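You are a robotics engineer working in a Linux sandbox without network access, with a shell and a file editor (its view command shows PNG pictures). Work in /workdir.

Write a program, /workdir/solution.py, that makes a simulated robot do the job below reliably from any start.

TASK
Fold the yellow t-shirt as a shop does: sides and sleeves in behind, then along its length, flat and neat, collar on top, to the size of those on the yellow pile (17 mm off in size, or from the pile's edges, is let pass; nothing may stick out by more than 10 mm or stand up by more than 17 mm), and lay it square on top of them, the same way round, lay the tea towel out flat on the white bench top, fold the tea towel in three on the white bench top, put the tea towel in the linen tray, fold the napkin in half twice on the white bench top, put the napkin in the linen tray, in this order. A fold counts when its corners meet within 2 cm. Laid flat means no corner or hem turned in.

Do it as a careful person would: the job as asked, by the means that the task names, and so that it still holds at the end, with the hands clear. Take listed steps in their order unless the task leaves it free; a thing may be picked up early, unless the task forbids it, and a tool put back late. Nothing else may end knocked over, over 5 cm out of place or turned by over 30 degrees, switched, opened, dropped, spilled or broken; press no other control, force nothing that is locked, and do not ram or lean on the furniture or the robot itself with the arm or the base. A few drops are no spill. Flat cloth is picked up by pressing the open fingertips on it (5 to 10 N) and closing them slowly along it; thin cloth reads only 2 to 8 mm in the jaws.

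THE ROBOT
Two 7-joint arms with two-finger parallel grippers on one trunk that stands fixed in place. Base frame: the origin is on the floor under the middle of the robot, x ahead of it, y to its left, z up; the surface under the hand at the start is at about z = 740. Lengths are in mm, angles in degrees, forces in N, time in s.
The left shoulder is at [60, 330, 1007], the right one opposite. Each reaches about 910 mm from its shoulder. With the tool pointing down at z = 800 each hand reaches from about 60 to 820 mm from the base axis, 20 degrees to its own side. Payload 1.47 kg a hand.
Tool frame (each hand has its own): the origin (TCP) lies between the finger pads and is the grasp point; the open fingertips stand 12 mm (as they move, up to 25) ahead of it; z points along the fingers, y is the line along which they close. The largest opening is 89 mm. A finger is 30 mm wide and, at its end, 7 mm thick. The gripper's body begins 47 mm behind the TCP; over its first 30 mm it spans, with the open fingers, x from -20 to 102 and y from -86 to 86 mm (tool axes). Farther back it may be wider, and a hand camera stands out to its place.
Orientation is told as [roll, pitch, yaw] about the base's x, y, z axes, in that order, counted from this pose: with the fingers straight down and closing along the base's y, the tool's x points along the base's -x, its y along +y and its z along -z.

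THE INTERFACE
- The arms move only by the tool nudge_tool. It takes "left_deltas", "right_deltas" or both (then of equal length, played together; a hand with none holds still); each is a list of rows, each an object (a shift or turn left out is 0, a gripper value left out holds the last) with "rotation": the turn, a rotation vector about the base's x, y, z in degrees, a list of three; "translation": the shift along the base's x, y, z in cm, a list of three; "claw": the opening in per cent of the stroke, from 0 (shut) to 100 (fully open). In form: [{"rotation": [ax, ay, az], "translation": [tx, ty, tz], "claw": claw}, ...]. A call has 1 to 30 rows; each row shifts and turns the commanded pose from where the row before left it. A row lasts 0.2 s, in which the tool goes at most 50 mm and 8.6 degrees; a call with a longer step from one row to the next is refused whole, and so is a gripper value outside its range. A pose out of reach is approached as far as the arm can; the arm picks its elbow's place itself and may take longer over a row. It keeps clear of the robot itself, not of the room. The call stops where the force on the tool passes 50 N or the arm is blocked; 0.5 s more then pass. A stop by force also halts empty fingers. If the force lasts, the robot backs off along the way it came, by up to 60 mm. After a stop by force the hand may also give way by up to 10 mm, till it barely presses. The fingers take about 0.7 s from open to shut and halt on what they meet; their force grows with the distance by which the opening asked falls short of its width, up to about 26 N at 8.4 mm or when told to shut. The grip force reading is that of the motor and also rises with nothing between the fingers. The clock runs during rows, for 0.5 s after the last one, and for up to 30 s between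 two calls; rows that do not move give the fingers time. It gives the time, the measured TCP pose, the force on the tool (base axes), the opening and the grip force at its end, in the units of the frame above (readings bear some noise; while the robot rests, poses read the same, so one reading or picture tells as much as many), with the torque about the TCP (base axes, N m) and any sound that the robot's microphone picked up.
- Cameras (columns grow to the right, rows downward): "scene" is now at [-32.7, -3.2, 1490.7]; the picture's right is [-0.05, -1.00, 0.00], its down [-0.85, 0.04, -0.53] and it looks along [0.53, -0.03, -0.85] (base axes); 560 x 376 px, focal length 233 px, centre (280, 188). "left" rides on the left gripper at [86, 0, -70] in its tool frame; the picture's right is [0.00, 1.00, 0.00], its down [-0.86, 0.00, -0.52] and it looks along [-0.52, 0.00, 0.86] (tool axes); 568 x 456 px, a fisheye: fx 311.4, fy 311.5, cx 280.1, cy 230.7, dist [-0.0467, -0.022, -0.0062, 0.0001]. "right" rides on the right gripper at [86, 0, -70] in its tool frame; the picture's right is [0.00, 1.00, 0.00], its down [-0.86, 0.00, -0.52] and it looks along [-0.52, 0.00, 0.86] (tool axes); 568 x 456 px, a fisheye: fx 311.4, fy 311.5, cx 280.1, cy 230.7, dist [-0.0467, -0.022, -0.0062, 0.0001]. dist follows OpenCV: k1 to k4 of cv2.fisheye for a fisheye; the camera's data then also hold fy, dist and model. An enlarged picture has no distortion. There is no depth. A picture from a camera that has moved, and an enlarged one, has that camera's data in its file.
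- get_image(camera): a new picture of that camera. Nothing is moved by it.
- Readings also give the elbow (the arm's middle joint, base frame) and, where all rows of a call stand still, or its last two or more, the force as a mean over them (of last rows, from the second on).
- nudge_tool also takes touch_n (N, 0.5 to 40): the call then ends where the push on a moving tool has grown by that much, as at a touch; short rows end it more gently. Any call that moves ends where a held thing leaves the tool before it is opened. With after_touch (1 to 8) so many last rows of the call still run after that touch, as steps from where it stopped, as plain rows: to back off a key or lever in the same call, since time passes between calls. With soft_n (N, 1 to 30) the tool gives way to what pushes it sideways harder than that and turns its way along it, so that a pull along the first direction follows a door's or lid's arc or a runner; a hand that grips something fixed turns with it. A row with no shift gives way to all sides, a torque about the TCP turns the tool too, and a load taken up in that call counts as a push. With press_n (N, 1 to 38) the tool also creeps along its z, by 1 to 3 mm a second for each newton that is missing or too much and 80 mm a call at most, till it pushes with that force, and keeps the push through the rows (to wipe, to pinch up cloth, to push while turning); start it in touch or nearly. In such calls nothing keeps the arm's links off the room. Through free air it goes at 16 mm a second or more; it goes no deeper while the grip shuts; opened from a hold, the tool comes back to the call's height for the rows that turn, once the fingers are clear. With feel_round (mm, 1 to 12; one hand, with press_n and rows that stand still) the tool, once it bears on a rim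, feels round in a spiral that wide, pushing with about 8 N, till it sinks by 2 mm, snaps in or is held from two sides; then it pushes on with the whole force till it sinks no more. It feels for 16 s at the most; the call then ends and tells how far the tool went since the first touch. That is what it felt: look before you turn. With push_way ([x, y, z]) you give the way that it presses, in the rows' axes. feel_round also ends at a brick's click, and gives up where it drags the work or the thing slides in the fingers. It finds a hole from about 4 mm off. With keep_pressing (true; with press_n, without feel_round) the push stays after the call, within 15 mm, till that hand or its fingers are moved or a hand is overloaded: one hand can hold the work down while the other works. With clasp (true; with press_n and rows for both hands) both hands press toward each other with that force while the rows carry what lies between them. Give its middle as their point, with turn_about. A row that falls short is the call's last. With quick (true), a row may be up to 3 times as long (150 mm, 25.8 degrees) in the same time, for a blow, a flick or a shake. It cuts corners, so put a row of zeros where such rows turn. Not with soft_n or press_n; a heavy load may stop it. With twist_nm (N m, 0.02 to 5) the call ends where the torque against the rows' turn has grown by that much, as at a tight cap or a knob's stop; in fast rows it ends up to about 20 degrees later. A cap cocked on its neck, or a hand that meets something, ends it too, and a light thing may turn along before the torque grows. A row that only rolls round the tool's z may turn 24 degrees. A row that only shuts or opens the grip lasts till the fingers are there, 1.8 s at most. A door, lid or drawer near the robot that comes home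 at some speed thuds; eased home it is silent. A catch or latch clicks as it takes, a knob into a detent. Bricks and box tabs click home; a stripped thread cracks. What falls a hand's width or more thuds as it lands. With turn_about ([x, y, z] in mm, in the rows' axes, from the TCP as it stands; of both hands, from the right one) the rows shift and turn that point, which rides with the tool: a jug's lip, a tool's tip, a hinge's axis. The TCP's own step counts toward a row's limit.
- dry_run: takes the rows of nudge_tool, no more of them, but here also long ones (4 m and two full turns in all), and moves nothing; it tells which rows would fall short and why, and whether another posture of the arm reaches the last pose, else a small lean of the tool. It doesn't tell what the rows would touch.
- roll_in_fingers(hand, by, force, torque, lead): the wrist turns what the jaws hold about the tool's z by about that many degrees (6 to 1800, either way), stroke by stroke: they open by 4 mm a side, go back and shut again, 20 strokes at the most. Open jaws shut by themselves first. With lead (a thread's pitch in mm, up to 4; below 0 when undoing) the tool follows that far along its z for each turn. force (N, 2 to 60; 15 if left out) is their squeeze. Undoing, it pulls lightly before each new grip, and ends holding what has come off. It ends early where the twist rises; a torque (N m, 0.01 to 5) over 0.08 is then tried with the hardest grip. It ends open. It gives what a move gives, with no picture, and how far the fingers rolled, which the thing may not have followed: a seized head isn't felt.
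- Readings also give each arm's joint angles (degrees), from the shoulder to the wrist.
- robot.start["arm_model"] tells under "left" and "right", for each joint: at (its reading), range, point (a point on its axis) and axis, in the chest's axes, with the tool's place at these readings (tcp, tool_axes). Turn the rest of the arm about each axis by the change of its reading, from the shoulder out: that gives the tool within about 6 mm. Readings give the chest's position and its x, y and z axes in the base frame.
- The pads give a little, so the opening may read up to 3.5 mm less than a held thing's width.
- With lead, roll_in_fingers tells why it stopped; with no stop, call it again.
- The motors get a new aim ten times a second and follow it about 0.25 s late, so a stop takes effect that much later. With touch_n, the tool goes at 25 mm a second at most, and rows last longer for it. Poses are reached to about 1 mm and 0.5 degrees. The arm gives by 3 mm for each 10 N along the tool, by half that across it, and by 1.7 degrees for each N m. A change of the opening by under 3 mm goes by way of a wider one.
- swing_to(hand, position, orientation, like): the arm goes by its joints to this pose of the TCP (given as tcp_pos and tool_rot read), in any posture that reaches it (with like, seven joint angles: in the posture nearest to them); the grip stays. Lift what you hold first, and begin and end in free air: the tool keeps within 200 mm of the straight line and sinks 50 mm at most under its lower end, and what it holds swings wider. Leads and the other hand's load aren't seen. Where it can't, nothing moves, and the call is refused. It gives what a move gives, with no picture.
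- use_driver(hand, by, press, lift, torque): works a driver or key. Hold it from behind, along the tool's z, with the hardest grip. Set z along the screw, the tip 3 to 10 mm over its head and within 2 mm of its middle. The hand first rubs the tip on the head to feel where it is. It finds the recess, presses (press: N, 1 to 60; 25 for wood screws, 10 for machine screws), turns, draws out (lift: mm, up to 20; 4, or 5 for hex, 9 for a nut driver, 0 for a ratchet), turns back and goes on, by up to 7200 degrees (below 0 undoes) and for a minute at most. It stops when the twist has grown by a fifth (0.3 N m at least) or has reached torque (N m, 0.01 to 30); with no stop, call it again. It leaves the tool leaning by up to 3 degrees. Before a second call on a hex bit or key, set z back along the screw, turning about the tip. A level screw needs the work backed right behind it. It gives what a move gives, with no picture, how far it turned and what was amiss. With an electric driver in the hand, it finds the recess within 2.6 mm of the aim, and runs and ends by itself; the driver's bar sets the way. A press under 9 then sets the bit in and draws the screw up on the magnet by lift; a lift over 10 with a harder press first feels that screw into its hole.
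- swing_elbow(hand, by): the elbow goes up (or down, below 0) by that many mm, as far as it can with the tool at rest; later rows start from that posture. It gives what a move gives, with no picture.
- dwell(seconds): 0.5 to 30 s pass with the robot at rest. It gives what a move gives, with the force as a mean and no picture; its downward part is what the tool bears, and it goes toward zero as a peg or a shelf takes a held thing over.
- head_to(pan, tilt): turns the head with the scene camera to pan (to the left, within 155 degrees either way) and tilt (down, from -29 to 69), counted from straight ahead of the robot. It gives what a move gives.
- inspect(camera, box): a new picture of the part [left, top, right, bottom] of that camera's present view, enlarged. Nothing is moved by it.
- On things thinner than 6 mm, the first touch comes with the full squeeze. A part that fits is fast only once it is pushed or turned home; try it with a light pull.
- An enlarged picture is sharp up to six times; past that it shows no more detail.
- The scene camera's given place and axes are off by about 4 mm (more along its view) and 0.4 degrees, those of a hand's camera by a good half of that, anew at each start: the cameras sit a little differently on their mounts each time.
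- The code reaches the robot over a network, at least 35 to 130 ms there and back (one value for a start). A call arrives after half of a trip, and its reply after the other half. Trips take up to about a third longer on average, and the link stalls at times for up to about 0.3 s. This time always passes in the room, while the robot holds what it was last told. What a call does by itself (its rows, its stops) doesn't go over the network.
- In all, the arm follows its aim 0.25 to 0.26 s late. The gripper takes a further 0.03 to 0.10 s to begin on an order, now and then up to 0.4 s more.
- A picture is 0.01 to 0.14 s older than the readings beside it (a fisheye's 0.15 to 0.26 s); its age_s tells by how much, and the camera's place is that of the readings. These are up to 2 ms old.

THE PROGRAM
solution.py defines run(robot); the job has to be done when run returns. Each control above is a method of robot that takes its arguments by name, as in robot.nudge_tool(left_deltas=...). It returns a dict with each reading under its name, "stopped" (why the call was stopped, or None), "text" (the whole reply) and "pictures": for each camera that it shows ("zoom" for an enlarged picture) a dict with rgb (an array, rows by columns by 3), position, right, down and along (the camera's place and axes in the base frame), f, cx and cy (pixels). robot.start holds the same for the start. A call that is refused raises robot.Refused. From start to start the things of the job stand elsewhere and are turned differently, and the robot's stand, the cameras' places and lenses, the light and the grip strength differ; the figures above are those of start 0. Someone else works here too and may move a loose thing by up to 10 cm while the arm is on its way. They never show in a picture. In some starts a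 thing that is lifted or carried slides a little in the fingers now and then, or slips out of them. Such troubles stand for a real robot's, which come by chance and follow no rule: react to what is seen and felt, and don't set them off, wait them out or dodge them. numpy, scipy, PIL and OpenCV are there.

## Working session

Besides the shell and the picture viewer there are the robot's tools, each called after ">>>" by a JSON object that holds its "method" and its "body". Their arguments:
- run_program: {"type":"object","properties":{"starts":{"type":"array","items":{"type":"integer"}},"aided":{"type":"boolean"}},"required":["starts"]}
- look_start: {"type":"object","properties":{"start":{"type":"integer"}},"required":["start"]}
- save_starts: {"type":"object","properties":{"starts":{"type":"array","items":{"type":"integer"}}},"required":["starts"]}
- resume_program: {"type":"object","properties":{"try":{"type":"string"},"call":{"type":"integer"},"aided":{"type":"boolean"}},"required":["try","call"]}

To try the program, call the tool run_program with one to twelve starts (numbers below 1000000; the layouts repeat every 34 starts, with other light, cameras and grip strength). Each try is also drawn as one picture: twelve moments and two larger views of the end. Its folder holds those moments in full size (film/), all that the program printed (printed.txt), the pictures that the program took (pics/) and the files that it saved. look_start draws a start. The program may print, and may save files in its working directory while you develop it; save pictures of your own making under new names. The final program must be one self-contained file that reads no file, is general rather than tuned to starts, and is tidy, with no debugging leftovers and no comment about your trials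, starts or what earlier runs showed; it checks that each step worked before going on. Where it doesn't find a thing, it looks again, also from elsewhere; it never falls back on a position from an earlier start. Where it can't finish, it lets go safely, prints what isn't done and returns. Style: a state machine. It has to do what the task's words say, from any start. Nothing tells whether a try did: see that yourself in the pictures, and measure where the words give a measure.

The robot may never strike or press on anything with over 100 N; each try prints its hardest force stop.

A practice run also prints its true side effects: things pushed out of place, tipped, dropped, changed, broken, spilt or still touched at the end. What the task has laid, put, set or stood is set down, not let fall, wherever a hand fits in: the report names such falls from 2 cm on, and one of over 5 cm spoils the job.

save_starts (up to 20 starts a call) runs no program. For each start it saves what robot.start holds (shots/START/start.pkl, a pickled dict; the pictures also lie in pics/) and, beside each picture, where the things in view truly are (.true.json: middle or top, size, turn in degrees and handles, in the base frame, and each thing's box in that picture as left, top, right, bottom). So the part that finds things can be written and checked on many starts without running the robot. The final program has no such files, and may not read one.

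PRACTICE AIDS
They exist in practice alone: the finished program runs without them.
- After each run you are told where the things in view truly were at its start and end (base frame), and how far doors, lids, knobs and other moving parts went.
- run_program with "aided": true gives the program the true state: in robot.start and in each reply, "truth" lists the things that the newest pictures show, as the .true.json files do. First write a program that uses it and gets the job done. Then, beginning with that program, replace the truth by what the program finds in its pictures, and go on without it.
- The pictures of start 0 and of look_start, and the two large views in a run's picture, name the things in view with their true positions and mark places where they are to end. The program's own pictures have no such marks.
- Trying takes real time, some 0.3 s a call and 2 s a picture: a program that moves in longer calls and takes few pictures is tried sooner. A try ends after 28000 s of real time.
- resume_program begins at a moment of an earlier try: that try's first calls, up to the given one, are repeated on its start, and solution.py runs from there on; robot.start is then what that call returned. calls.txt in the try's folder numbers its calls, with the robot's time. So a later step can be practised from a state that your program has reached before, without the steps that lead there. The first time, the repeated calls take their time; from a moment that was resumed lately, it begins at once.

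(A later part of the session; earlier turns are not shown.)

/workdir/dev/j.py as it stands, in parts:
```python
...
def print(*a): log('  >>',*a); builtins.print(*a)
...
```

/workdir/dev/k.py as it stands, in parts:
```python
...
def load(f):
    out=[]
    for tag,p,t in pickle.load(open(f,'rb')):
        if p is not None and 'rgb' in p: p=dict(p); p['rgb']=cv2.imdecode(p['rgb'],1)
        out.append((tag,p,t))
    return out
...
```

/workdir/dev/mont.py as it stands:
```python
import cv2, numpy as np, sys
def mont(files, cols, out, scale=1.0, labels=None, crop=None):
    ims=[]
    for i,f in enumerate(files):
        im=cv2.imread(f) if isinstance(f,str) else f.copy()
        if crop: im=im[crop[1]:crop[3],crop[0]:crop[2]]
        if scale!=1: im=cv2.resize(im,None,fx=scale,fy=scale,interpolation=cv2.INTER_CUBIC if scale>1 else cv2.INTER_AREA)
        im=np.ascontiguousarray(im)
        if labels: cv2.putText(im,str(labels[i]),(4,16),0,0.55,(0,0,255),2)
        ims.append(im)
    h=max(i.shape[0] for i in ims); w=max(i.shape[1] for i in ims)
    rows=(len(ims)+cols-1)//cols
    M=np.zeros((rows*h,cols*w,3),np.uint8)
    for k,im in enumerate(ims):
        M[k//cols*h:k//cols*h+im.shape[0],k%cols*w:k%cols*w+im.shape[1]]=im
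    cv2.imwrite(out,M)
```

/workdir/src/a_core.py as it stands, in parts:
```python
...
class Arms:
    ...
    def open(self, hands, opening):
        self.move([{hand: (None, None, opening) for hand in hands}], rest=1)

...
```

```bash
cd /workdir; cat src/e_linen.py src/f_napkin.py
```

```text
# ---------------------------------------------------------------- the tea towel

TOWEL_LONG, TOWEL_WIDE = 435.0, 290.0
CORNER_IN = 18.0
APEX_IN, APEX_OPENING = 14.0, 50.0
SPREAD_ROLL, SPREAD_HEIGHT, SPREAD_OPENING = -12.0, 22.0, 40.0
THIRD_AT = 298.0            # from the towel's near end to the ridge that is laid on that end
THIRD_INSET = 22.0
THIRD_OPENING = 60.0
THIRD_APEX, THIRD_SLOPE = 90.0, 0.95        # the ridge comes down on a slope, which leaves no slack in the layers
THIRD_SHORT, THIRD_ROLL = 16.0, 26.0
EDGE_IN, EDGE_OPENING, EDGE_DROP, EDGE_FORCE = 14.0, 68.0, 3.5, 6.5
TRAY_RIM = 30.0


def towel_lane(napkin, tray, pile):
    """The y along which the towel is laid out, clear of the other things."""
    return max(min(max(60.0, napkin.extreme(90)[1] + 265), tray.corners()[:, 1].min() - 215), pile.corners()[:, 1].max() + 195)


def pull_apart(arms, heap, lane):
    """Stretches the towel between two opposite corners and lays it down as a triangle.

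    The right hand keeps its corner.
    """
    near, far = heap.extreme(-135) + unit(42) * CORNER_IN, heap.extreme(60) - unit(45) * 41
    if not (pinch(arms, {"right": (near, -45, 0)}, 56) and pinch(arms, {"left": (far, -45, 0)}, 60, clear=14)):
        raise Failed("a corner of the tea towel was not caught")
    arms.move([{"right": pose("right", near + [17, -62], 135, -45), "left": pose("left", far + [10, -48], 135, -45)}])
    ridge, middle = Ridge(arms, left=(195, 0, 0), right=(-195, 0, 0)), np.array([450.0, lane + 15])
    ridge.carry([(middle, 0, 315)])
    ridge.tauten(middle, 0, 315, 70, 2.0)
    ridge.sweep(middle, 0, [(170, 285), (90, 195), (-60, 45), (-110, 5)], speed=150)
    if not ridge.held():
        raise Failed("the tea towel has slipped")
    arms.open(["left"], 45)
    arms.shift(["left"], (0, 0, 130))
    arms.stow(["left"])


def hang_and_lay(arms, triangle, start):
    """Takes the corner next to the held one, lets the towel hang from both and lays it out from the start on."""
    held, apex = arms.tip("right")[:2], triangle.extreme(-20)
    direction = bearing(apex - held) - 90
    spot = apex + unit(direction - 135) * APEX_IN
    if not (0.7 < length(spot - held) / TOWEL_WIDE < 1.05 and pinch(arms, {"left": (spot, direction - 45, 0)}, APEX_OPENING)):
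        raise Failed("the tea towel's second corner was not caught")
    half, middle = min(length(spot - held), TOWEL_WIDE - 40) / 2, (spot + held) / 2
    ridge = Ridge(arms, left=(half, -45, 0), right=(-half, 45, 0))
    ridge.carry([(middle, direction, 120), ((middle + start) / 2 + [40, 0], direction / 2, 330), (start, 0, TOWEL_LONG + 50)])
    ridge.tauten(start, 0, TOWEL_LONG + 50, 30, 1.5)
    end = TOWEL_LONG + 45
    ridge.sweep(start, 0, [(70, TOWEL_LONG - 25), (110, TOWEL_LONG - 45), (end - 220, 230), (end - 70, 70, SPREAD_ROLL / 2),
                           (end, SPREAD_HEIGHT, SPREAD_ROLL)], speed=160)
    arms.open(HANDS, SPREAD_OPENING)
    arms.shift(HANDS, (0, 0, 20), (0, 15, 100), speed=130)


def flat_box(outline, long, wide):
    """The box of a cloth of that size that lies flat, or None."""
    box = outline.sides(outline.box())
    fits = box.measures((long - 20, long + 20), (wide - 20, wide + 20))
    return box if fits and outline.outside(box.corners()).max() < 20 else None


def fold_in_three(arms, box, guard):
    """Pinches up the line at two thirds and lays it on the near end, so that the thirds lie in a Z."""
    toward, end = box.direction + 180, box.at(THIRD_SHORT - box.long / 2)
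    middle, grip = box.at(THIRD_AT - box.long / 2), box.wide / 2 - THIRD_INSET
    ridge = Ridge(arms, left=(-grip, -90, 0), right=(grip, 90, 0))
    held = ridge.pinch(middle, toward, THIRD_OPENING, help_up=25, guard=guard)
    if held:
        descent = THIRD_SLOPE * (THIRD_APEX - 6)
        ridge.sweep(end, toward, [(35 - THIRD_AT, 50), (-descent - 75, 0.75 * THIRD_APEX), (-descent, THIRD_APEX, THIRD_ROLL / 2),
                                  (0, 6, THIRD_ROLL)], speed=130)
        ridge.release(end, toward, 5, THIRD_ROLL)
    else:
        ridge.abandon(middle, toward, 4)
    withdraw(arms, apart=0)


def find_tray(eyes, guess=None, colours="wood"):
    """The box of the tray's rim, directed across it and away from the left shoulder, or as the guess is."""
    if guess is None:
        eyes.arms.stow()
        places = [outline.middle for outline in eyes.take().outlines("wood", TRAY_RIM) if outline.middle[1] > 200][:2]
    else:
        places = [guess.middle]
    for xy in places + [np.array([700.0, 540.0]), np.array([700.0, 200.0])]:
        for _ in range(3):
            outline = choose(eyes.from_above("left", xy, TRAY_RIM, 400).outlines(colours, TRAY_RIM - 1), xy)
            if outline is None:
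                break
            box = outline.box()
            box = box if box.long < box.wide else box.turned(1)
            if length(box.middle - xy) < 40 and 170 < box.long < 250 and 300 < box.wide < 400:
                near = bearing(box.middle - SHOULDER["left"][:2]) if guess is None else guess.direction
                return box.moved(box.middle, nearest(box.direction, near, 180))
            xy = box.middle
    raise Failed("the linen tray is not in sight")


def tray_route(home, parked):
    """Boxes that lead the tray away from the walls, turn it and bring it across the bench."""
    pivot = np.array([parked.middle[0], np.clip(home.middle[1] - 60, parked.middle[1] + 330, parked.middle[1] + 420)])
    turns = np.linspace(home.direction, parked.direction, math.ceil(abs(home.direction - parked.direction) / 12) + 1)
    return [home] + [home.moved(pivot, direction) for direction in turns] + [parked]


def slide_tray(arms, route):
    """Takes the tray by its near side and slides it along a route."""
    home = max(route, key=lambda box: box.middle[1])
    aside = np.clip(home.local(SHOULDER["left"][:2])[1] / 4, -110, 110) * (length(home.at(-home.long / 2) - SHOULDER["left"][:2]) > 660)
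    turn = 90 if home.direction < 15 else -90

    def at(box, height):
        return {"left": pose("left", box.at(3 - box.long / 2, aside), height, box.direction + turn)}

    arms.swing("left", at(route[0], 110)["left"])
    arms.move([{"left": (*at(route[0], TRAY_RIM + 14)["left"], 26)}], rest=3)
    if arms.move([at(route[0], 13)], touch_n=5) is None:
        arms.play({"left": [{"claw": 0}]})
        if arms.opening("left") > 2:
            arms.move([at(box, 13) for box in route[1:]], speed=110, turn=25, rest=1)
        arms.open(["left"], 22)
    arms.shift(["left"], (0, 0, 100))


def carry_towel(arms, box, tray, guard):
    """Takes the folded towel by its far fold, which holds all layers, and lays it in the tray."""
    spot, hang = box.at(box.long / 2 - EDGE_IN), box.long - EDGE_IN - EDGE_OPENING / 2
    grip = box.wide / 2 - THIRD_INSET - 3
    ridge = Ridge(arms, left=(grip, 90, 0), right=(-grip, -90, 0))
    if ridge.pinch(spot, box.direction, EDGE_OPENING, thickness=2, clear=10, force=EDGE_FORCE, pace=4.5, drop=EDGE_DROP,
                   enough=3.0, guard=guard):
        end = tray.at(hang + 20 - box.long / 2)
        ridge.sweep(spot, box.direction, [(-10, 50), (-40, hang + 45)], speed=130)
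        ridge.lay(end, tray.direction, hang, 11, 0, floor=10, drag=20, speed=100)
        ridge.release(end, tray.direction, 10, 0, ahead=25)
    else:
        ridge.abandon(spot, box.direction, 5)
    withdraw(arms)


# ---------------------------------------------------------------- the napkin

NAPKIN_SIZE = 270.0
SLIDE_AHEAD = 80.0
HALF_INSET = 22.0
HALF_OPENING, HALF_FORCE, HALF_PACE = 78.0, 8.0, 11.0
HALF_ROLL, HALF_DRAG = 48.0, 35.0
BRINK_Y = -595.0            # here the robot's plate leaves the bench's front edge free
OVERHANG = 23.0
TIP_GAP = 1.0               # between the fingertips and the front edge
TAKE_ROLL = 70.0
RUB_FORCE, RUB_AT = 3.0, 25.0
QUARTER_AT = 45.0           # from the open side to the hand
QUARTER_APEX, QUARTER_ROLL, QUARTER_SHORT = 95.0, 35.0, 6.0
CREASE_ROLL, CREASE_DRAG, CREASE_ASIDE = 40.0, 55.0, 30.0


def folding_place(front, pile):
    """Where both hands can stand on the napkin, clear of the pile."""
    x, rim = front + NAPKIN_SIZE / 2 + 12, pile.rim()
    near = rim[rim[:, 0] < x + NAPKIN_SIZE / 2 + 100]
    return Box((x, max([-270.0, *near[:, 1] + 110])), 0, NAPKIN_SIZE, NAPKIN_SIZE)


def slide_napkin(arms, box, place):
    route = [box, place.moved((place.middle[0], min(box.middle[1] + 50, place.middle[1]))), place]
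    rub(arms, "right", [(step.at(0, SLIDE_AHEAD), step.direction) for step in route], 0, 2.0, heading=-90)


def fold_in_half(arms, box, guard):
    """Lifts the napkin by its middle line and lays it down double, with the crease on the left."""
    grip, direction, hang = box.long / 2 - HALF_INSET, box.direction + 90, (box.wide - HALF_OPENING) / 2 + 6
    ridge = Ridge(arms, left=(grip, -90, 0), right=(-grip, -90, 0))
    if ridge.pinch(box.middle, direction, HALF_OPENING, force=HALF_FORCE, pace=HALF_PACE, help_up=45, guard=guard):
        end = box.middle + [0, 70]
        ridge.sweep(box.middle, direction, [(0, 50), (-20, hang + 45)], speed=130)
        ridge.lay(end, 90, hang, 4, HALF_ROLL, drag=HALF_DRAG)
        ridge.release(end, 90, 3, HALF_ROLL)
    else:
        ridge.abandon(box.middle, direction, 4)
    withdraw(arms, apart=0)


def find_folded(eyes, xy, height, front=None):
    """The box of the folded napkin; given the front edge, only of its part on the bench."""
    picture = eyes.from_above("right", xy, height, 300)
    if front is not None:
        picture.hide(Box((front - 97, xy[1]), 0, 200, 500))
    outline = choose(picture.outlines("pink", height, 2500), xy) or eyes.find("napkin", "pink", height)
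    return outline.sides(outline.box())


def slide_to_brink(arms, box, end):
    """Slides the folded napkin to that box, with the hand going a little farther as the cloth lags."""
    end = end.moved(end.at(-3 * np.sign(box.middle[0] - end.middle[0])))
    if box.long > 1.5 * box.wide:
        route = [box, end.moved((box.middle[0], BRINK_Y + 80)), end] if box.middle[1] > BRINK_Y + 100 else [box, end]
        rub(arms, "right", [(step.at(-10, RUB_AT - box.wide / 2), step.direction) for step in route], 2, RUB_FORCE, heading=-90)
    else:
        rub(arms, "right", [(step.at(OVERHANG + 30 - box.long / 2), step.direction) for step in (box, end)], 12, RUB_FORCE,
            heading=0, opening=box.wide - 45)


def take_overhang(arms, box, front, left, height):
    """Takes the end that sticks out between level jaws; gives the fingertips' place."""
    end = box.at(-box.long / 2, left)
    spot = end + unit(box.direction) * (front - TIP_GAP - end[0])
    axes = orient(box.direction - 90, 0, TAKE_ROLL)

    def at(back, up):
        return {"right": (np.r_[spot - unit(box.direction) * back, BENCH_Z + height + up] - axes[:, 2] * tip_ahead(10), axes, 48)}

    arms.swing("right", at(55, 120)["right"])
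    arms.move([at(55, 0)], rest=1)
    arms.move([at(8, 0)], speed=100)
    arms.move([at(0, 0)], touch_n=4)
    arms.play({"right": [{"claw": claw(width), "translation": [0, 0, 0.001]} for width in (36, 26, 16, 9)] + [{"claw": 0}, STILL]})
    if arms.opening("right") < HELD:
        arms.open(["right"], 48)
        arms.move([at(55, 0), at(55, 120)])
        raise Failed("the napkin's end was not caught")
    return arms.tip("right")[:2]


def fold_over(arms, box, front):
    """Turns the near end of the halved napkin over onto its far end."""
    spot = take_overhang(arms, box, front, QUARTER_AT - box.wide / 2, 0)
    way = -2 * box.local(spot)[0] - QUARTER_SHORT
    ridge = Ridge(arms, right=(0, -90, 0))
    ridge.sweep(spot, box.direction, [(0.02 * way, 12, 10 - TAKE_ROLL), (0.13 * way, 45, -30), (0.42 * way, QUARTER_APEX, -5),
                                      (0.7 * way, 0.8 * QUARTER_APEX, QUARTER_ROLL / 2), (0.92 * way, 35, QUARTER_ROLL),
                                      (way, 7, QUARTER_ROLL)], speed=110)
    ridge.release(spot + unit(box.direction) * way, box.direction, 6, QUARTER_ROLL)


def carry_napkin(arms, box, front, tray, floor=12.0):
    """Takes the folded napkin by its second crease, which holds all layers, and lays it on the towel."""
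    spot = take_overhang(arms, box, front, 0, 2)
    hang = box.long / 2 - box.local(spot)[0]
    ridge, end, toward = Ridge(arms, right=(0, 90, 0)), tray.at(0, box.long / 2 - hang - CREASE_ASIDE), tray.direction - 90
    ridge.sweep(spot, box.direction + 180, [(-5, 20, TAKE_ROLL - 10), (-50, 90, 35), (-130, hang + 130, 20)], speed=130)
    ridge.sweep(end, toward, [(-hang, hang + 130, 20)], speed=170)
    ridge.lay(end, toward, hang, floor + 5, CREASE_ROLL, floor=floor, drag=CREASE_DRAG, speed=100)
    ridge.release(end, toward, floor + 4, CREASE_ROLL, opening=32)
```

```bash
cd /workdir; cat src/d_shirt.py; cat dev/j.py dev/hook.py dev/var.py dev/post.sh dev/w.py dev/b.sh
```

```text
# ---------------------------------------------------------------- the t-shirt

PILE_HEIGHT = 42.0
SIDE_FOLD = 84.0            # from the shirt's centre line to the middle of each side fold
SIDE_TAPER = {1: 2.7, -1: 1.8}      # the folds close in toward the collar, where the sleeves push them out
HEM_SHARE = 0.468           # the share of the shirt's length that goes underneath
FOLD_INSET = 17.0           # from the sides to the hands on the cross fold
FOLD_OPENING = 60.0
FOLD_ROLL = 48.0
FOLD_TOE = 8.0
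FOLD_DRAG = 15.0
FOLD_SPEED = 80.0
FOLD_HANG = 195.0           # how far the shirt hangs below the fingertips
GRIP_BEHIND = 96.0          # from the folded shirt's middle back to the fingertips on the fold
LIFT_SPEED = 150.0
PAT_AHEAD = 72.0

# The ridge's way for each side, as (distance outward, height, roll): up and in, then down and out.
TUCKS = {1: ([(-30, 60), (-140, 180)], [(30, 24, 20), (55, 10, 20)]),
         -1: ([(-25, 60), (-70, 130), (-145, 168)], [(-100, 140), (-45, 83, 15), (-8, 21, 30), (10, 10, 30)])}


def shirt_frame(outline):
    """The box round the unfolded length of the shirt, with its near end on the hem."""
    frame = outline.extent(0)
    right, left = outline.span(frame, 40 - frame.long / 2, 200 - frame.long / 2)
    frame = outline.edge(Box(frame.at(0, (right + left) / 2), 0, frame.long, left - right))
    right, left = outline.span(frame, 40 - frame.long / 2, 200 - frame.long / 2)
    long = outline.extent(frame.direction).long
    return Box(frame.at((long - frame.long) / 2, (right + left) / 2), frame.direction, long, left - right)


def tuck_side(arms, frame, side, guard):
    """Folds the side and sleeve beyond the fold line in behind the shirt."""
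    middle = frame.at(210 - frame.long / 2, side * SIDE_FOLD)
    outward = frame.direction + (90 - SIDE_TAPER[side]) * side
    near, far = ("right", "left") if middle[1] - 65 * side > 0 else ("left", "right")
    ridge = Ridge(arms, **{near: (175 * side, -90 * side, 0), far: (-175 * side, -90 * side, 0)})
    held = ridge.pinch(middle, outward, 32, thickness=4, clear=6, guard=guard)
    if held:
        up, down = TUCKS[side]
        ridge.sweep(middle, outward, up, speed=150)
        ridge.sweep(middle, outward, down, speed=120)
        ahead, height, roll = down[-1]
        ridge.release(middle + unit(outward) * ahead, outward, height - 6, roll, opening=31)
    else:
        ridge.abandon(middle, outward, 4)
    arms.stow((near, far) if side * SIDE[near] < 0 else (far, near))


def narrowed_frame(outline):
    """The box of the shirt with both sides folded in."""
    box = outline.sides(outline.box())
    whole = outline.extent(box.direction)
    return Box(box.at(box.local(whole.middle)[0]), box.direction, whole.long, box.wide)


def find_pile(eyes, shirt, guess=None):
    """The box of the pile's top, directed toward the collar."""
    if guess is None:
        eyes.arms.stow()
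        places = [outline.middle for outline in eyes.take().outlines("yellow", PILE_HEIGHT - 15)
                  if length(outline.middle - shirt.middle) > 200] + [np.array([720.0, -330.0])]
    else:
        places = [guess.middle]
    for xy in places:
        for _ in range(3):
            picture = eyes.from_above("right", xy, PILE_HEIGHT, 300)
            picture.hide(shirt.grown(4))
            outline = choose(picture.outlines("yellow", PILE_HEIGHT - 10), xy)
            if outline is None:
                break
            if length(outline.middle - xy) < 25:
                red = choose(picture.outlines("red", PILE_HEIGHT, 120), outline.middle)
                box = outline.box(0 if red is None else bearing(red.middle - outline.middle) - 135)
                if 190 < box.long < 250 and 155 < box.wide < 210:
                    return Box(box.middle, nearest(box.direction), box.long, box.wide)
            xy = outline.middle
    raise Failed("the pile is not in sight")


def room(box, obstacles):
    """The least gap between a box and some points."""
    return float((np.abs(box.local(obstacles)) - [box.long / 2, box.wide / 2]).max(1).min())


def room_along(route, obstacles):
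    return min(room(start.toward(stop, share), obstacles)
               for start, stop in zip(route, route[1:]) for share in np.linspace(0, 1, 12))


def route_out(pile, obstacles):
    """Boxes that lead the pile, clear of other things, to where both hands can lay the shirt on it."""
    def strain(box):
        axes = orient(box.direction + 90, -FOLD_TOE, -FOLD_ROLL)
        tips = np.r_[box.at(box.long / 2 + FOLD_DRAG, 70), BENCH_Z + PILE_HEIGHT + FOLD_HANG + 35]
        return max(0.0, wrist_distance("left", tips - axes[:, 2] * tip_ahead(0), axes) - WRIST_REACH)

    ends = [pile.moved((x, y), direction) for x in range(540, 780, 15) for y in range(-380, 0, 8) for direction in range(-12, 9, 4)]
    gaps = [room(end, obstacles) for end in ends]
    costs = [strain(end) + 1.5 * max(0.0, 38 - gap) + length(end.middle - pile.middle) / 12 + max(0.0, 620 - end.middle[0]) / 8
             + abs(end.direction - pile.direction) / 3 if gap > 16 else np.inf for end, gap in zip(ends, gaps)]
    for index in np.argsort(costs)[:min(400, np.isfinite(costs).sum())]:
        end, least = ends[index], min(room(pile, obstacles), gaps[index], 32) - 3
        for out, back in ((0, 0), (0, 50), (20, 50), (0, 100), (30, 100), (30, 150), (30, 200)):
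            route = [pile, pile.moved(pile.middle + [out, 0]), end.moved(end.at(back)), end]
            if room_along(route, obstacles) >= least:
                return route
    raise Failed("there is no free way to bring the pile within reach")


def route_home(pile, home, obstacles):
    """Boxes that lead the pile forward, to the right and forward again, back to its place."""
    least = min(room(pile, obstacles), room(home, obstacles), 28) - 3
    turn, options = home.direction - pile.direction, []
    for first in range(0, 240, 15):
        for last in range(-30, 240, 15):
            start, stop = pile.at(first), home.at(-last)
            across = length(stop - start)
            total = max(first + across + max(last, 0), 6 * abs(turn), 1.0)
            route = [pile, pile.moved(start, pile.direction + turn * first / total),
                     pile.moved(stop, pile.direction + turn * (first + across) / total), home]
            slant = abs(nearest(bearing(stop - start) + 90 - (route[1].direction + route[2].direction) / 2, 0, 180))
            cost = (slant * min(1.0, across / 40) + max(0.0, start[0] - 720, stop[0] - 720) / 4 + max(0, -last)
                    + 4 * (first > 0) + 4 * (last > 0))
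            options.append((cost, route if last > 0 else route[:3]))
    options.sort(key=lambda option: option[0])
    return next((route for _, route in options if room_along(route, obstacles) >= least), options[0][1])


def draw_pile(arms, route):
    """Slides the bare pile along a route by pressing on its top."""
    rub(arms, "right", [(box.at(-20), box.direction) for box in route], PILE_HEIGHT, 9.0)


def push_pile(arms, start, stop):
    """Pushes the pile from one box to another with the open fingertips, low down on the side that trails."""
    ahead, left = start.toward(stop, 0.5).local(stop.middle)
    if ahead > abs(left):
        spot, away, heading, tilt = np.array([-start.long / 2 - 8, -start.long / 2 * left / ahead]), np.array([-1, 0]), 0, 35
    else:
        side = -np.sign(left)
        spot, away = np.array([-start.wide / 2 * ahead / abs(left), side * (start.wide / 2 + 18)]), np.array([0, side])
        heading, tilt = 90 * side, 0
    spot = np.where(away == 0, np.clip(spot, -35, 35), spot)

    def at(share, gap, height):
        box = start.toward(stop, share)
        return {"right": (*pose("right", box.at(*spot + away * gap), height, box.direction + heading, tilt, 0, STROKE), STROKE)}

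    arms.swing("right", at(0, 35, 130)["right"])
    arms.move([at(0, 35, 90)], rest=1)
    if arms.move([at(0, 35, 4)], touch_n=6) is None:
        arms.move([at(share, 0, 4) for share in np.linspace(0, 1, 6)], speed=60, turn=15)
        arms.move([at(1, 25, 4)])
    arms.shift(["right"], (0, 0, 120))


def fold_onto_pile(arms, frame, pile, guard):
    """Folds the narrowed shirt across and lays it on the pile; tells whether it was held all the way."""
    middle, toward_hem = frame.at((HEM_SHARE - 0.5) * frame.long), frame.direction + 180
    grip = max(frame.wide / 2 - FOLD_INSET, 66.0)
    ridge = Ridge(arms, left=(-grip, -90, 0), right=(grip, 90, 0))
    if not ridge.pinch(middle, toward_hem, FOLD_OPENING, thickness=8, clear=14, guard=guard):
        ridge.abandon(middle, toward_hem, 8)
        return False
    ridge = Ridge(arms, left=(-grip, -90, -FOLD_TOE), right=(grip, 90, -FOLD_TOE))
    ridge.sweep(middle, toward_hem, [(-25, 60, 10), (-90, 150, 25), (-150, 240, 40), (-160, 275, FOLD_ROLL)], speed=LIFT_SPEED)
    end, forward = pile.at(-GRIP_BEHIND), pile.direction + 180
    ridge.lay(end, forward, FOLD_HANG, PILE_HEIGHT + 8, FOLD_ROLL, floor=PILE_HEIGHT, drag=FOLD_DRAG, speed=FOLD_SPEED)
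    held = ridge.held()
    ridge.release(end, forward, PILE_HEIGHT - 4, FOLD_ROLL, opening=30, ahead=35)
    return held


def pat_fold(arms, pile):
    """Presses the cross fold flat."""
    ridge = Ridge(arms, left=(-62, -90, -5), right=(62, 90, -5))
    for hand, goal in ridge.poses(pile.at(-85), pile.direction + 180, PILE_HEIGHT + 110).items():
        arms.swing(hand, goal)
    arms.move([{hand: (*goal, 30) for hand, goal in ridge.poses(pile.at(-85), pile.direction + 180, PILE_HEIGHT + 35, 0, 30).items()}])
    arms.shift(HANDS, (0, 0, -33), touch_n=5)
    arms.shift(HANDS, (0, 0, 70), (0, 70, 90))


def pat_shoulders(arms, pile):
    """Pats the shoulders in flush with the pile's sides, with the backs of the shut fingers."""
    def at(gap, height):
        return {hand: (*pose(hand, pile.at(PAT_AHEAD, SIDE[hand] * (pile.wide / 2 + 11 + gap)), height, pile.direction, 15), 0)
                for hand in HANDS}

    for hand, goal in at(60, 130).items():
        arms.swing(hand, goal)
    arms.move([at(55, 100), at(55, 25)])
    arms.move([at(0, 25)], speed=50, rest=1)
    arms.move([at(25, PILE_HEIGHT + 8), at(70, 130)], speed=120)


def find_stack(eyes, guess):
    """The box of the pile with the shirt on it."""
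    picture = eyes.from_above("right", guess.middle, PILE_HEIGHT, 320)
    outline = choose(picture.outlines("yellow", PILE_HEIGHT + 20), guess.middle)
    if outline is None:
        raise Failed("the pile is not in sight")
    return outline.box(guess.direction)


def next_leg(pile, home, obstacles):
    """The box to which the pile is pushed next on its way home."""
    goals = [home.moved(home.middle + [ahead, 0]) for ahead in (0, 8, 16, 24)]
    goal = next((goal for goal in goals if room(goal, obstacles) > 30), goals[-1])
    return next((box for box in route_home(pile, goal, obstacles) if length(box.middle - pile.middle) > 14), None)


# ---- dev: the whole job with logs
import base64
def D(c,i,j): return round(length(c[i]-c[j]))
def spread(c): return max(D(c,i,j) for i in range(4) for j in range(4))
def I(x): return np.round(x).astype(int).tolist()
def cor(name):
    t=truth(name)
    if not t: return np.zeros((4,2)),0,None
    t=t[0]; return np.array(t['own_corners'])[:,:2],int(t['top_z']-740),t.get('lies_open')
NCALL=[0]; SNAP=[]; _c2=Arms.call
def _counted(self,name,**kw):
    NCALL[0]+=1; return _c2(self,name,**kw)
Arms.call=_counted
def print(*a): log('  >>',*a); builtins.print(*a)
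def true_pile():
    b=sorted(truth('folded yellow t-shirt'),key=lambda t:-t['centre'][2])
    return Box(b[0]['centre'][:2],nearest(b[0]['yaw']+90,0,180),229,189) if b else None
_fs=find_stack; LAST={}
def find_stack(*a): LAST['stack']=_fs(*a); return LAST['stack']
_sf=shirt_frame
def shirt_frame(*a): LAST['frame']=_sf(*a); return LAST['frame']
_g=Eyes.guard
def guard(self,name,colour,box):
    chk=_g(self,name,colour,box)
    def check():
        cn=np.count_nonzero
        def spy(a):
            n=cn(a)
            if n>10: log('   guard',n)
            return n
        np.count_nonzero=spy
        try: chk()
        finally: np.count_nonzero=cn
    return check
Eyes.guard=guard
def describe(j,s):
    if s=='survey':
        t=[t for _,p,tr in _KEEP if p and tr for t in tr if t['name']=='white bench top']
        return f"body {j.body:.0f} front {j.front:.0f}"+(f" err {j.front-t[0]['top'][0]+378:.0f}" if t else '')
    if s.startswith('tuck'): return LAST.get('frame')
    if s=='fetch_pile': return j.shirt,j.pile_home,j.pile
    if s in('fold_shirt','pat_shirt'):
        t=truth('yellow t-shirt'); P=true_pile() or j.pile; k=LAST.get('stack')
        return (k and f"{k.long:.0f}x{k.wide:.0f}",)+((I(P.local(np.array(t[0]['corners'])[:,:2])),'top',round(t[0]['top_z']-782)) if t else ())
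    if s=='return_pile': return I(j.pile.middle-j.pile_home.middle),round(j.pile.direction-j.pile_home.direction)
    if s in('spread_towel','fold_towel','stow_towel'):
        c,top,op=cor('tea towel'); b=j.tray if s=='stow_towel' else j.towel
        if b is None: return top,op
        return (b,op,top) if s=='spread_towel' else (b,I(b.local(c)),'top',top)
    if s=='fetch_tray': return j.tray
    if s=='return_tray': return I(j.tray.middle-j.tray_home.middle),'nap',spread(cor('napkin')[0])
    c,top,op=cor('napkin')
    if s=='fetch_napkin': return j.napkin,[D(c,i,(i+1)%4) for i in range(4)]
    if s=='halve_napkin': return j.napkin,'gaps',sorted(D(c,a,b) for a in range(4) for b in range(a))[:2],'top',top
    b=j.tray if s=='stow_napkin' else j.napkin
    return b,'SPREAD',spread(c),I(b.local(c)),'top',top
_adv=Job.advance
def advance(self):
    s=self.state; TAG[0]=s
    SNAP.append((s,NCALL[0],{k:(('B',v.middle.tolist(),v.direction,v.long,v.wide) if isinstance(v,Box) else v) for k,v in vars(self).items() if k not in('arms','eyes','troubles')},self.eyes.error.tolist()))
    SNAP[-1]=pickle.loads(pickle.dumps(SNAP[-1])); pickle.dump(SNAP,open('snap.pkl','wb'))
    n=_adv(self)
    try: d=describe(self,s)
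    except Exception as e: d=repr(e)
    log(' ',s.replace('_napkin','_n').replace('_towel','_t'),stamp(),*(d if isinstance(d,tuple) else (d,)))
    if self.given_up and MODE=='linen' and 'towel' in s: self.given_up=False; return 'fetch_tray' if self.tray_home is None and self.towel else 'fetch_napkin'
    if s==STOP_AFTER and n!=s and n!=PLAN[s].again: return None
    return n
Job.advance=advance
_bb=Job.bring_to_brink
def bring_to_brink(self,h):
    try: _bb(self,h)
    finally: c=cor('napkin')[0]; log('   brink',self.napkin,'over %.0f'%(self.front-self.napkin.at(-self.napkin.long/2)[0]),I(self.napkin.local(c)))
Job.bring_to_brink=bring_to_brink
def away(arms):
    arms.call('get_image',camera='scene'); c=truth('yellow t-shirt')[0]['centre']
    pinch(arms,{'right':(np.array([c[0]+20,c[1]]),0,0)},40,thickness=3)
    arms.move([{'right':([c[0],c[1],1100],)},{'right':([760,-560,1080],orient(0,40))},{'right':([840,-660,850],)}],speed=240); arms.open(['right'],60)
    arms.move([{'right':([640,-480,1000],orient(0))}],speed=240)
MODE='full'; STOP_AFTER=None; RESUME=None
def restore(j,snap):
    s,n,attrs,err=snap; NCALL[0]=n; j.eyes.error=np.array(err)
    for k,v in attrs.items(): setattr(j,k,Box(*v[1:]) if isinstance(v,tuple) and v and v[0]=='B' else v)
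def prepare(j):
    if MODE=='full': return
    TAG[0]='survey'
    if MODE=='linen': j.survey()
    else: j.arms.stow(); j.arms.call('head_to',pan=0,tilt=58); j.eyes.take(); j.front=truth('white bench top')[0]['top'][0]-379
    j.arms.stow(); j.eyes.take(); j.pile=true_pile() or Box((750,-330),0,229,189); j.state='spread_towel' if MODE=='linen' else 'fetch_napkin'
    if MODE=='linen': away(j.arms); PLAN['spread_towel']=PLAN['spread_towel']._replace(tries=3); PLAN['fold_towel']=PLAN['fold_towel']._replace(tries=2)
    PLAN['halve_napkin']=PLAN['halve_napkin']._replace(tries=2)
    j.undone-=set(list(PLAN)[:list(PLAN).index(j.state)])
def run(robot):
    j=Job(robot); _A[0]=j.arms
    if RESUME: restore(j,RESUME)
    else:
        L=layout(robot); V=VARIANTS.get(L,{}); globals().update(V); log('L',L,' '.join(f"{k.lower().replace('opening','op')}={v}" for k,v in V.items()))
        guarded(prepare,j)
    guarded(j.run); dump()
# ---- dev hooks
import time, pickle, builtins, traceback
np.set_printoptions(precision=1, suppress=True, linewidth=200)
_LOG=open('log.txt','w'); _T0=time.time(); _KEEP=[]; _A=[None]; TAG=['']
def log(*a): builtins.print(*[round(x,1) if isinstance(x,float) else x for x in a],file=_LOG,flush=True)
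def stamp(): return f"[{_A[0].readings['clock']:.0f}/{time.time()-_T0:.0f}]"
def truth(name): return [t for t in _A[0].readings.get('truth',[]) if t['name']==name]
def dump(): pickle.dump(_KEEP,open('keep.pkl','wb'))
STARTS= {0: [440, 466, 1000], 1: [425, 183, 1073], 2: [460, 446, 985], 3: [408, 220, 1031], 4: [410, 214, 1024], 5: [503, 418, 1041], 6: [404, 226, 1078], 7: [389, 346, 1063], 8: [387, 254, 1074], 9: [381, 420, 1063], 10: [426, 425, 1087], 11: [410, 215, 1065], 12: [477, 450, 1014], 13: [410, 214, 1041], 14: [391, 248, 1068], 15: [482, 370, 1012], 16: [428, 175, 1076], 17: [476, 407, 1068], 18: [425, 323, 1002], 19: [417, 200, 1075], 20: [431, 261, 1078], 21: [500, 414, 996], 22: [415, 205, 1053], 23: [419, 379, 1087], 24: [442, 371, 987], 25: [419, 197, 1023], 26: [426, 266, 1012], 27: [419, 196, 1075], 28: [452, 454, 1009], 29: [484, 420, 999], 30: [468, 234, 982], 31: [451, 404, 1087], 32: [456, 450, 1048], 33: [443, 230, 979]}
def layout(robot):
    p=np.array(robot.start['left_tcp_pos'])
    return min(STARTS,key=lambda s:np.linalg.norm(p-STARTS[s]))
_call=Arms.call
def _logged(self,name,**kw):
    _A[0]=self
    r=_call(self,name,**kw)
    st=r.get('stopped')
    if st and 'as much as was asked' not in st: log('  STOP',stamp(),TAG[0],name,st[:130])
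    tx=r.get('text') or ''
    if not st and 'short' in tx: log('  SHORT',stamp(),TAG[0],tx[max(0,tx.index('short')-80):][:220].replace('\n',' '))
    if name in('get_image','inspect'):
        p=dict(r['pictures']['zoom' if name=='inspect' else kw['camera']]); p['rgb']=cv2.imencode('.png',np.ascontiguousarray(p['rgb']))[1]
        _KEEP.append((TAG[0]+':'+kw['camera'][0]+('z' if name=='inspect' else ''),p,r.get('truth')))
    if kw.get('press_n')==2.5: log('  pinch',stamp(),*[f"{h[0]}{self.opening(h)}" for h in HANDS if h+'_deltas' in kw])
    return r
Arms.call=_logged
def note(tag,obj): _KEEP.append((tag,None,obj))
def bx(b): return f"({b.middle[0]:.0f},{b.middle[1]:.0f}) {b.direction:.1f}deg {b.long:.0f}x{b.wide:.0f}"
Box.__repr__=bx
def guarded(f,*a):
    try: f(*a)
    except Exception as e: log('EXC',stamp(),repr(e)[:250],[l.strip()[-60:] for l in traceback.format_exc().split('\n') if 'line' in l][-5:-1])
MODE='linen'
VARIANTS={0:dict(),
 2:dict(EDGE_IN=10,EDGE_OPENING=64,CREASE_DRAG=35),
 3:dict(EDGE_IN=20,EDGE_OPENING=78,CREASE_DRAG=75),
 5:dict(EDGE_FORCE=8,CREASE_ROLL=55),
 8:dict(THIRD_APEX=108,CREASE_ROLL=25),
 10:dict(THIRD_APEX=108,EDGE_IN=10,EDGE_OPENING=64,CREASE_DRAG=35),
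 11:dict(THIRD_APEX=108,THIRD_SLOPE=0.8,EDGE_IN=20,EDGE_OPENING=78,CREASE_DRAG=75),
 12:dict(THIRD_APEX=72,EDGE_FORCE=8,CREASE_ROLL=55),
 15:dict(THIRD_APEX=72,THIRD_SLOPE=0.8,CREASE_ROLL=25),
 17:dict(THIRD_SLOPE=1.15,EDGE_IN=10,EDGE_OPENING=64),
 26:dict(THIRD_SLOPE=0.8,EDGE_IN=20,EDGE_OPENING=78),
 29:dict(THIRD_SLOPE=0.8,EDGE_IN=8,EDGE_OPENING=74)}
#!/bin/bash
# post.sh N : keep the pickles of run N and print its logs
cd /workdir; date; n=$(printf %03d $1); mkdir -p keep/r$1
for d in $(ls -d runs/${n}_start* | sort -t t -k3 -n); do s=${d##*start}; cp $d/keep.pkl keep/r$1/$s.pkl 2>/dev/null; cat $d/log.txt | sed -e 's/array//g' -e 's/np.float64//g' -e 's/\.0\b//g' -e 's/, /,/g' | awk '/^  pinch/{printf " p(%s %s)",$3,$4; next}{printf "\n%s",$0}' | cut -c1-330; done
import sys; sys.path.insert(0,'/workdir/dev')
from k import *
# usage: w.py dir cols scale tags [starts]
d,cols,scale,tags=sys.argv[1],int(sys.argv[2]),float(sys.argv[3]),sys.argv[4].split(',')
import os,re
fs=sorted(glob.glob(f'/workdir/keep/{d}/*.pkl'),key=lambda f:int(os.path.basename(f)[:-4]))
if len(sys.argv)>5: fs=[f'/workdir/keep/{d}/{s}.pkl' for s in sys.argv[5:]]
ims=[];labs=[]
for f in fs:
    K=load(f)
    for t in tags:
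        m=[(tag,p) for tag,p,_ in K if p is not None and re.fullmatch(t,tag)]
        if m:
            im=m[-1][1]['rgb']; h,w=im.shape[:2]; s=min(480/w,400/h); im=cv2.resize(im,None,fx=s,fy=s,interpolation=cv2.INTER_AREA)
            c=np.zeros((400,480,3),np.uint8); c[:im.shape[0],:im.shape[1]]=im[:400,:480]
        else: c=np.zeros((400,480,3),np.uint8)
        ims.append(c); labs.append(os.path.basename(f)[:-4]+' '+(m[-1][0] if m else t))
show(ims,cols,scale,labs)
#!/bin/bash
cd /workdir; dev/mk.sh src/a_core.py src/b_vision.py src/c_cloth.py src/d_shirt.py src/e_linen.py src/f_napkin.py "$@" && python3 dev/names.py; date
```

```bash
cd /workdir; ls runs | tail -5; ls runs/035* | head -30; nproc; free -g; cat dev/t8.py dev/mock.py dev/tab.py | cut -c1-400
```

```text
035_start46
035_start49
035_start51
035_start60
035_start63
runs/035_start34:
calls.txt
film
film.png
keep.pkl
log.txt
pics
printed.txt
snap.pkl
solution.py

runs/035_start36:
calls.txt
film
film.png
keep.pkl
log.txt
pics
printed.txt
snap.pkl
solution.py

runs/035_start37:
calls.txt
film
film.png
keep.pkl
log.txt
pics
printed.txt
2
               total        used        free      shared  buff/cache   available
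Mem:               3           0           3           0           0           3
Swap:              0           0           0
import sys,pickle; sys.path.insert(0,'/workdir/dev')
from mock import Mock
exec(''.join(open(f'/workdir/src/{n}.py').read() for n in('a_core','b_vision','c_cloth','d_shirt','e_linen','f_napkin')))
for front,lane in ((187,60),(187,130),(287,60),(287,130)):
    m=Mock(globals()); a=Arms(m); print(front,lane)
    p=folding_place(front,Box((750,-330),0,229,189)); slide_napkin(a,Box((400,-500),10,270,270),p); fold_in_half(a,p,None); b=Box(p.middle+[0,20],0,270,110); e=b.moved((front-23+135,-595)); slide_to_brink(a,b,e)
    fold_over(a,e,front); b=Box((front+170,-595),0,135,110); e=b.moved((front-23+67,-595)); slide_to_brink(a,b,e); t=Box((max(670,front+430),lane),0,210,350)
    carry_napkin(a,e,front,t); print(a.position('right').round(),roll_pitch_yaw(a.axes('right')).round(), roll_pitch_yaw(Ridge(a,right=(0,90,0)).poses(t.at(0,90),-90,150,40)['right'][1]).round())
    a.stow(); carry_towel(a,Box((430,lane),0,147,295),t,None); fold_in_three(a,Box((580,lane),0,435,290),None); pat_fold(a,Box((650,-200),0,220,180))
# kinematic stand-in for the robot: checks row limits, reach, J7 and the hands' distance
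import numpy as np
from scipy.spatial.transform import Rotation as R
class Mock:
    class Refused(Exception): pass
    def __init__(s,G,width=7):
        s.G=G; s.width=width; s.clock=0; s.warned=set()
        s.p={h:np.array([470.,500*G['SIDE'][h],1030]) for h in G['HANDS']}; s.R={h:G['orient'](0) for h in s.p}; s.w={h:89. for h in s.p}; s.start=s.rd()
    def rd(s):
        r=dict(clock=s.clock,stopped=None,text='')
        for h in s.p: r[h+'_tcp_pos']=s.p[h].tolist(); r[h+'_tool_rot']=s.G['roll_pitch_yaw'](s.R[h]).tolist(); r[h+'_gripper_width']=s.w[h]; r[h+'_ft_force']=[0,0,0]
        return r
    def warn(s,*a):
        import inspect
        k=(a[0],[f.function for f in inspect.stack() if f.function not in('warn','chk','nudge_tool','swing_to','call','play','move','carry','sweep','shift','swing')][0])
        if k not in s.warned: s.warned.add(k); print('   !',k[1],*a)
    def chk(s):
        for h in s.p:
            d=s.G['wrist_distance'](h,s.p[h],s.R[h])
            if d>645: s.warn('reach',h,s.p[h].round(),round(d))
            wr=s.G['bearing'](s.p[h]-s.R[h][:,2]*150-s.G['SHOULDER'][h]); j=(s.G['SIDE'][h]*(s.G['roll_pitch_yaw'](s.R[h])[2]-wr))%360-180
            if abs(j)>160: s.warn('j7',h,s.p[h].round(),round(j))
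            if np.linalg.norm((s.p[h]-s.R[h][:,2]*200-s.G['SHOULDER'][h])[:2])<230: s.warn('near',h,s.p[h].round())
    def swing_to(s,hand,position,orientation,like=None):
        s.p[hand]=np.array(position); s.R[hand]=R.from_euler('xyz',orientation,degrees=True).as_matrix()@s.G['orient'](180); s.clock+=2.5; s.chk(); return s.rd()
    def nudge_tool(s,**k):
        rows={h:k[h+'_deltas'] for h in s.p if h+'_deltas' in k}; n={len(v) for v in rows.values()}; assert len(n)==1 and 1<=min(n)<=30
        for i in range(min(n)):
            for h,v in rows.items():
                t=np.array(v[i].get('translation',[0,0,0]))*10.; a=np.array(v[i].get('rotation',[0,0,0]),float)
                assert np.linalg.norm(t)<=50.01 and np.linalg.norm(a)<=8.6,(t,a)
                s.p[h]=s.p[h]+t; s.R[h]=R.from_rotvec(a,degrees=True).as_matrix()@s.R[h]
                if 'claw' in v[i]: s.w[h]=max(v[i]['claw']*.89,s.width if v[i]['claw']==0 else 0)
            s.clock+=.2; s.chk()
        s.clock+=.5; return s.rd()
    def head_to(s,**k): return s.rd()
    def dwell(s,**k): return s.rd()
TAB={0: [387, -344, 602, 702], 1: [384, -475, 652, 369], 2: [363, -372, 704, 574], 3: [367, -410, 746, 478], 4: [413, -451, 683, 450], 5: [375, -412, 640, 499], 6: [425, -461, 765, 442], 7: [359, -361, 726, 598], 8: [368, -408, 697, 553], 9: [345, -375, 742, 691], 10: [334, -361, 679, 525], 11: [386, -473, 565, 643], 12: [365, -383, 727, 635], 13: [435, -479, 708, 449], 14: [396, -478, 725, 579], 
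```

```bash
cd /workdir; python3 - <<'E'
import pickle
for s in (60,63,34):
    S=pickle.load(open(f'runs/035_start{s}/snap.pkl','rb'))
    print(s,[(x[0][:9],x[2]['front']) for x in S][:12], S[0][3])
E
grep -n "" runs/035_start60/log.txt | cut -c1-200 | head -50; sed -n 1,30p runs/035_start60/calls.txt | cut -c1-220; cat dev/k.py dev/t11.py
```

```text
60 [('spread_to', 314.0), ('fold_towe', 314.0), ('fetch_tra', 314.0), ('stow_towe', 314.0), ('fetch_nap', 314.0), ('halve_nap', 314.0), ('quarter_n', 314.0), ('quarter_n', 314.0), ('quarter_n', 314.0), ('return_tr', 314.0)] [1.6063581780097844, 0.8398241812359784, -9.179563509458076, 0.0808815820987984, -0.05366493555780509, 0.0018028202147081585]
63 [('spread_to', 185.0), ('fold_towe', 185.0), ('fetch_tra', 185.0), ('stow_towe', 185.0), ('fetch_nap', 185.0), ('halve_nap', 185.0), ('quarter_n', 185.0), ('stow_napk', 185.0), ('return_tr', 185.0)] [5.03666000491066, -1.4268303210121531, -3.6753891182711946, -0.0137897438850342, -0.1941645936369428, -0.24820465069282988]
34 [('spread_to', 187.0), ('fold_towe', 187.0), ('fetch_tra', 187.0), ('stow_towe', 187.0), ('fetch_nap', 187.0), ('halve_nap', 187.0), ('quarter_n', 187.0), ('stow_napk', 187.0), ('return_tr', 187.0), ('return_tr', 187.0), ('return_tr', 187.0)] [-1.9188863719668623, -0.43037249587844684, -2.078096708795391, -0.17546032138952275, 0.06810992096407306, -0.28696228737673707]
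1:L 33 
2:  pinch [45/224] r4.1
3:  pinch [74/597] r2.7
4:  pinch [90/651] l5.6
5:  pinch [117/750] l1.9
6:  spread_t [136/793] (608,73) -0.3deg 442x290 1.0 14
7:  pinch [153/828] l2.4 r2.3
8:  fold_t [170/876] (454,71) -0.3deg 147x296 [[-69, -141], [-66, 152], [75, 143], [69, -140]] top 13
9:  fetch_tray [198/914] (742,62) 0.7deg 209x348
10:  pinch [223/1010] l8.2 r8.1
11:  stow_t [243/1074] (742,62) 0.7deg 209x348 [[-40, -150], [-68, 145], [80, 142], [94, -143]] top 26
12:  fetch_n [260/1109] (454,-206) -1.0deg 262x265 [268, 266, 260, 268]
13:  pinch [278/1160] l0.2 r0.0
14:  pinch [289/1209] l0.2 r0.0
15:  pinch [305/1292] l0.0 r0.0
16:  halve_n [321/1321] (459,-209) 0.8deg 255x86 gaps [87, 95] top 4
17:   brink (410,-585) 5.8deg 255x105 over 31 [[-126, 52], [-117, -46], [134, -24], [125, 60]]
18:  STOP [371/1402] quarter_napkin nudge_tool stopped in row 2 (right hand): the held thing left the tool; the commanded pose is now the measured one
19:  STOP [372/1406] quarter_napkin nudge_tool stopped in row 3 (right hand): the force on the tool passed its limit at 50 N (the readings are from after the stop); the commande
20:  STOP [373/1411] quarter_napkin nudge_tool stopped in row 3 (right hand): the force on the tool passed its limit at 61 N (the readings are from after the stop); the commande
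21:  >> Trying to fold the napkin in half again: the napkin's end has not been turned over.
22:  quarter_n [380/1421] (410,-585) 5.8deg 255x105 SPREAD 271 [[-130, 56], [-122, -43], [127, -30], [121, 53]] top 3
23:   brink (413,-595) -1.1deg 255x104 over 28 [[-127, 51], [-113, -46], [134, -23], [125, 60]]
24:  STOP [422/1471] quarter_napkin nudge_tool stopped in row 3 (right hand): the held thing left the tool; the commanded pose is now the measured one
25:  STOP [424/1476] quarter_napkin nudge_tool stopped in row 3 (right hand): the force on the tool passed its limit at 54 N (the readings are from after the stop); the commande
26:  STOP [425/1479] quarter_napkin nudge_tool stopped in row 3 (right hand): the force on the tool passed its limit at 50 N (the readings are from after the stop); the commande
27:  >> Trying to fold the napkin in half again: the napkin's end has not been turned over.
28:  quarter_n [431/1490] (413,-595) -1.1deg 255x104 SPREAD 272 [[-121, 55], [-110, -41], [138, -26], [131, 58]] top 4
29:   brink (427,-593) -1.4deg 255x103 over 14 [[-129, 51], [-114, -46], [133, -23], [123, 60]]
30:  STOP [474/1542] quarter_napkin nudge_tool stopped in row 3 (right hand): the held thing left the tool; the commanded pose is now the measured one
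31:  STOP [476/1547] quarter_napkin nudge_tool stopped in row 3 (right hand): the force on the tool passed its limit at 52 N (the readings are from after the stop); the commande
32:  STOP [477/1552] quarter_napkin nudge_tool stopped in row 3 (right hand): the force on the tool passed its limit at 50 N (the readings are from after the stop); the commande
33:  >> Trying to fold the napkin in half again: the napkin's end has not been turned over.
34:  quarter_n [483/1565] (427,-593) -1.4deg 255x103 SPREAD 271 [[-128, 51], [-114, -46], [133, -23], [123, 60]] top 4
35:  return_tray [512/1611] [-1, -3] nap 271
36:  >> Not done: fold the napkin in half again; put the napkin in the tray.
1 3.2 s swing_to
2 6.3 s swing_to
3 7.4 s head_to
4 7.4 s get_image
5 7.6 s inspect
6 11.0 s swing_to
7 11.1 s get_image
8 15.7 s swing_to
9 15.8 s get_image
10 17.9 s swing_to
11 18.0 s get_image
12 18.1 s inspect
13 20.9 s swing_to
14 21.0 s get_image
15 26.2 s swing_to
16 26.3 s get_image
17 29.7 s swing_to
18 29.8 s get_image
19 29.9 s inspect
20 30.0 s get_image
21 31.6 s swing_to
22 31.7 s get_image
23 34.0 s swing_to
24 34.1 s get_image
25 34.2 s get_image
26 36.9 s swing_to
27 38.8 s nudge_tool
28 40.4 s nudge_tool
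29 43.6 s nudge_tool
30 45.0 s nudge_tool
import pickle,cv2,numpy as np,glob,sys
sys.path.insert(0,'/workdir/dev'); sys.path.insert(0,'/workdir/src')
from mont import mont
def load(f):
    out=[]
    for tag,p,t in pickle.load(open(f,'rb')):
        if p is not None and 'rgb' in p: p=dict(p); p['rgb']=cv2.imdecode(p['rgb'],1)
        out.append((tag,p,t))
    return out
def show(ims,cols,scale=1,labels=None): mont([np.ascontiguousarray(i[...,::-1]) for i in ims],cols,'/workdir/view/a.png',scale=scale,labels=labels)
import sys,os; sys.path.insert(0,'/workdir/dev')
from k import *
exec(''.join(open(f'/workdir/src/{n}.py').read() for n in('a_core','b_vision')))
def prof(P,ys,far,near):
    xs=np.arange(far,near,-1.0); px=P.pixels(np.stack(np.meshgrid(xs,ys),-1)).astype(np.float32)
    return xs,np.median(cv2.remap(P.rgb[...,0],px[...,0],px[...,1],cv2.INTER_LINEAR),axis=0)
for f in sorted(glob.glob('keep/r32/*.pkl')):
    K=load(f); E=[t for _,p,tr in K if tr and p for t in tr if t['name']=='white bench top'][0]['top'][0]-378; o=[]
    for tag,p,tr in K:
        if tag=='nap:s' and not o: o.append(('s',round(Picture(p).front_edge(np.linspace(-90,90,13),430,100)-E)))
        if tag in('brink:r','brink2:r'):
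            P=Picture(p); o.append(round(P.front_edge(np.linspace(-470,-420,11),E+40,E-30)-E)); last=P
    print(f[9:-4],E,o, prof(last,np.linspace(-470,-420,11),E+12,E-14)[1][::2].astype(int).tolist() if len(o)>1 else '')
```

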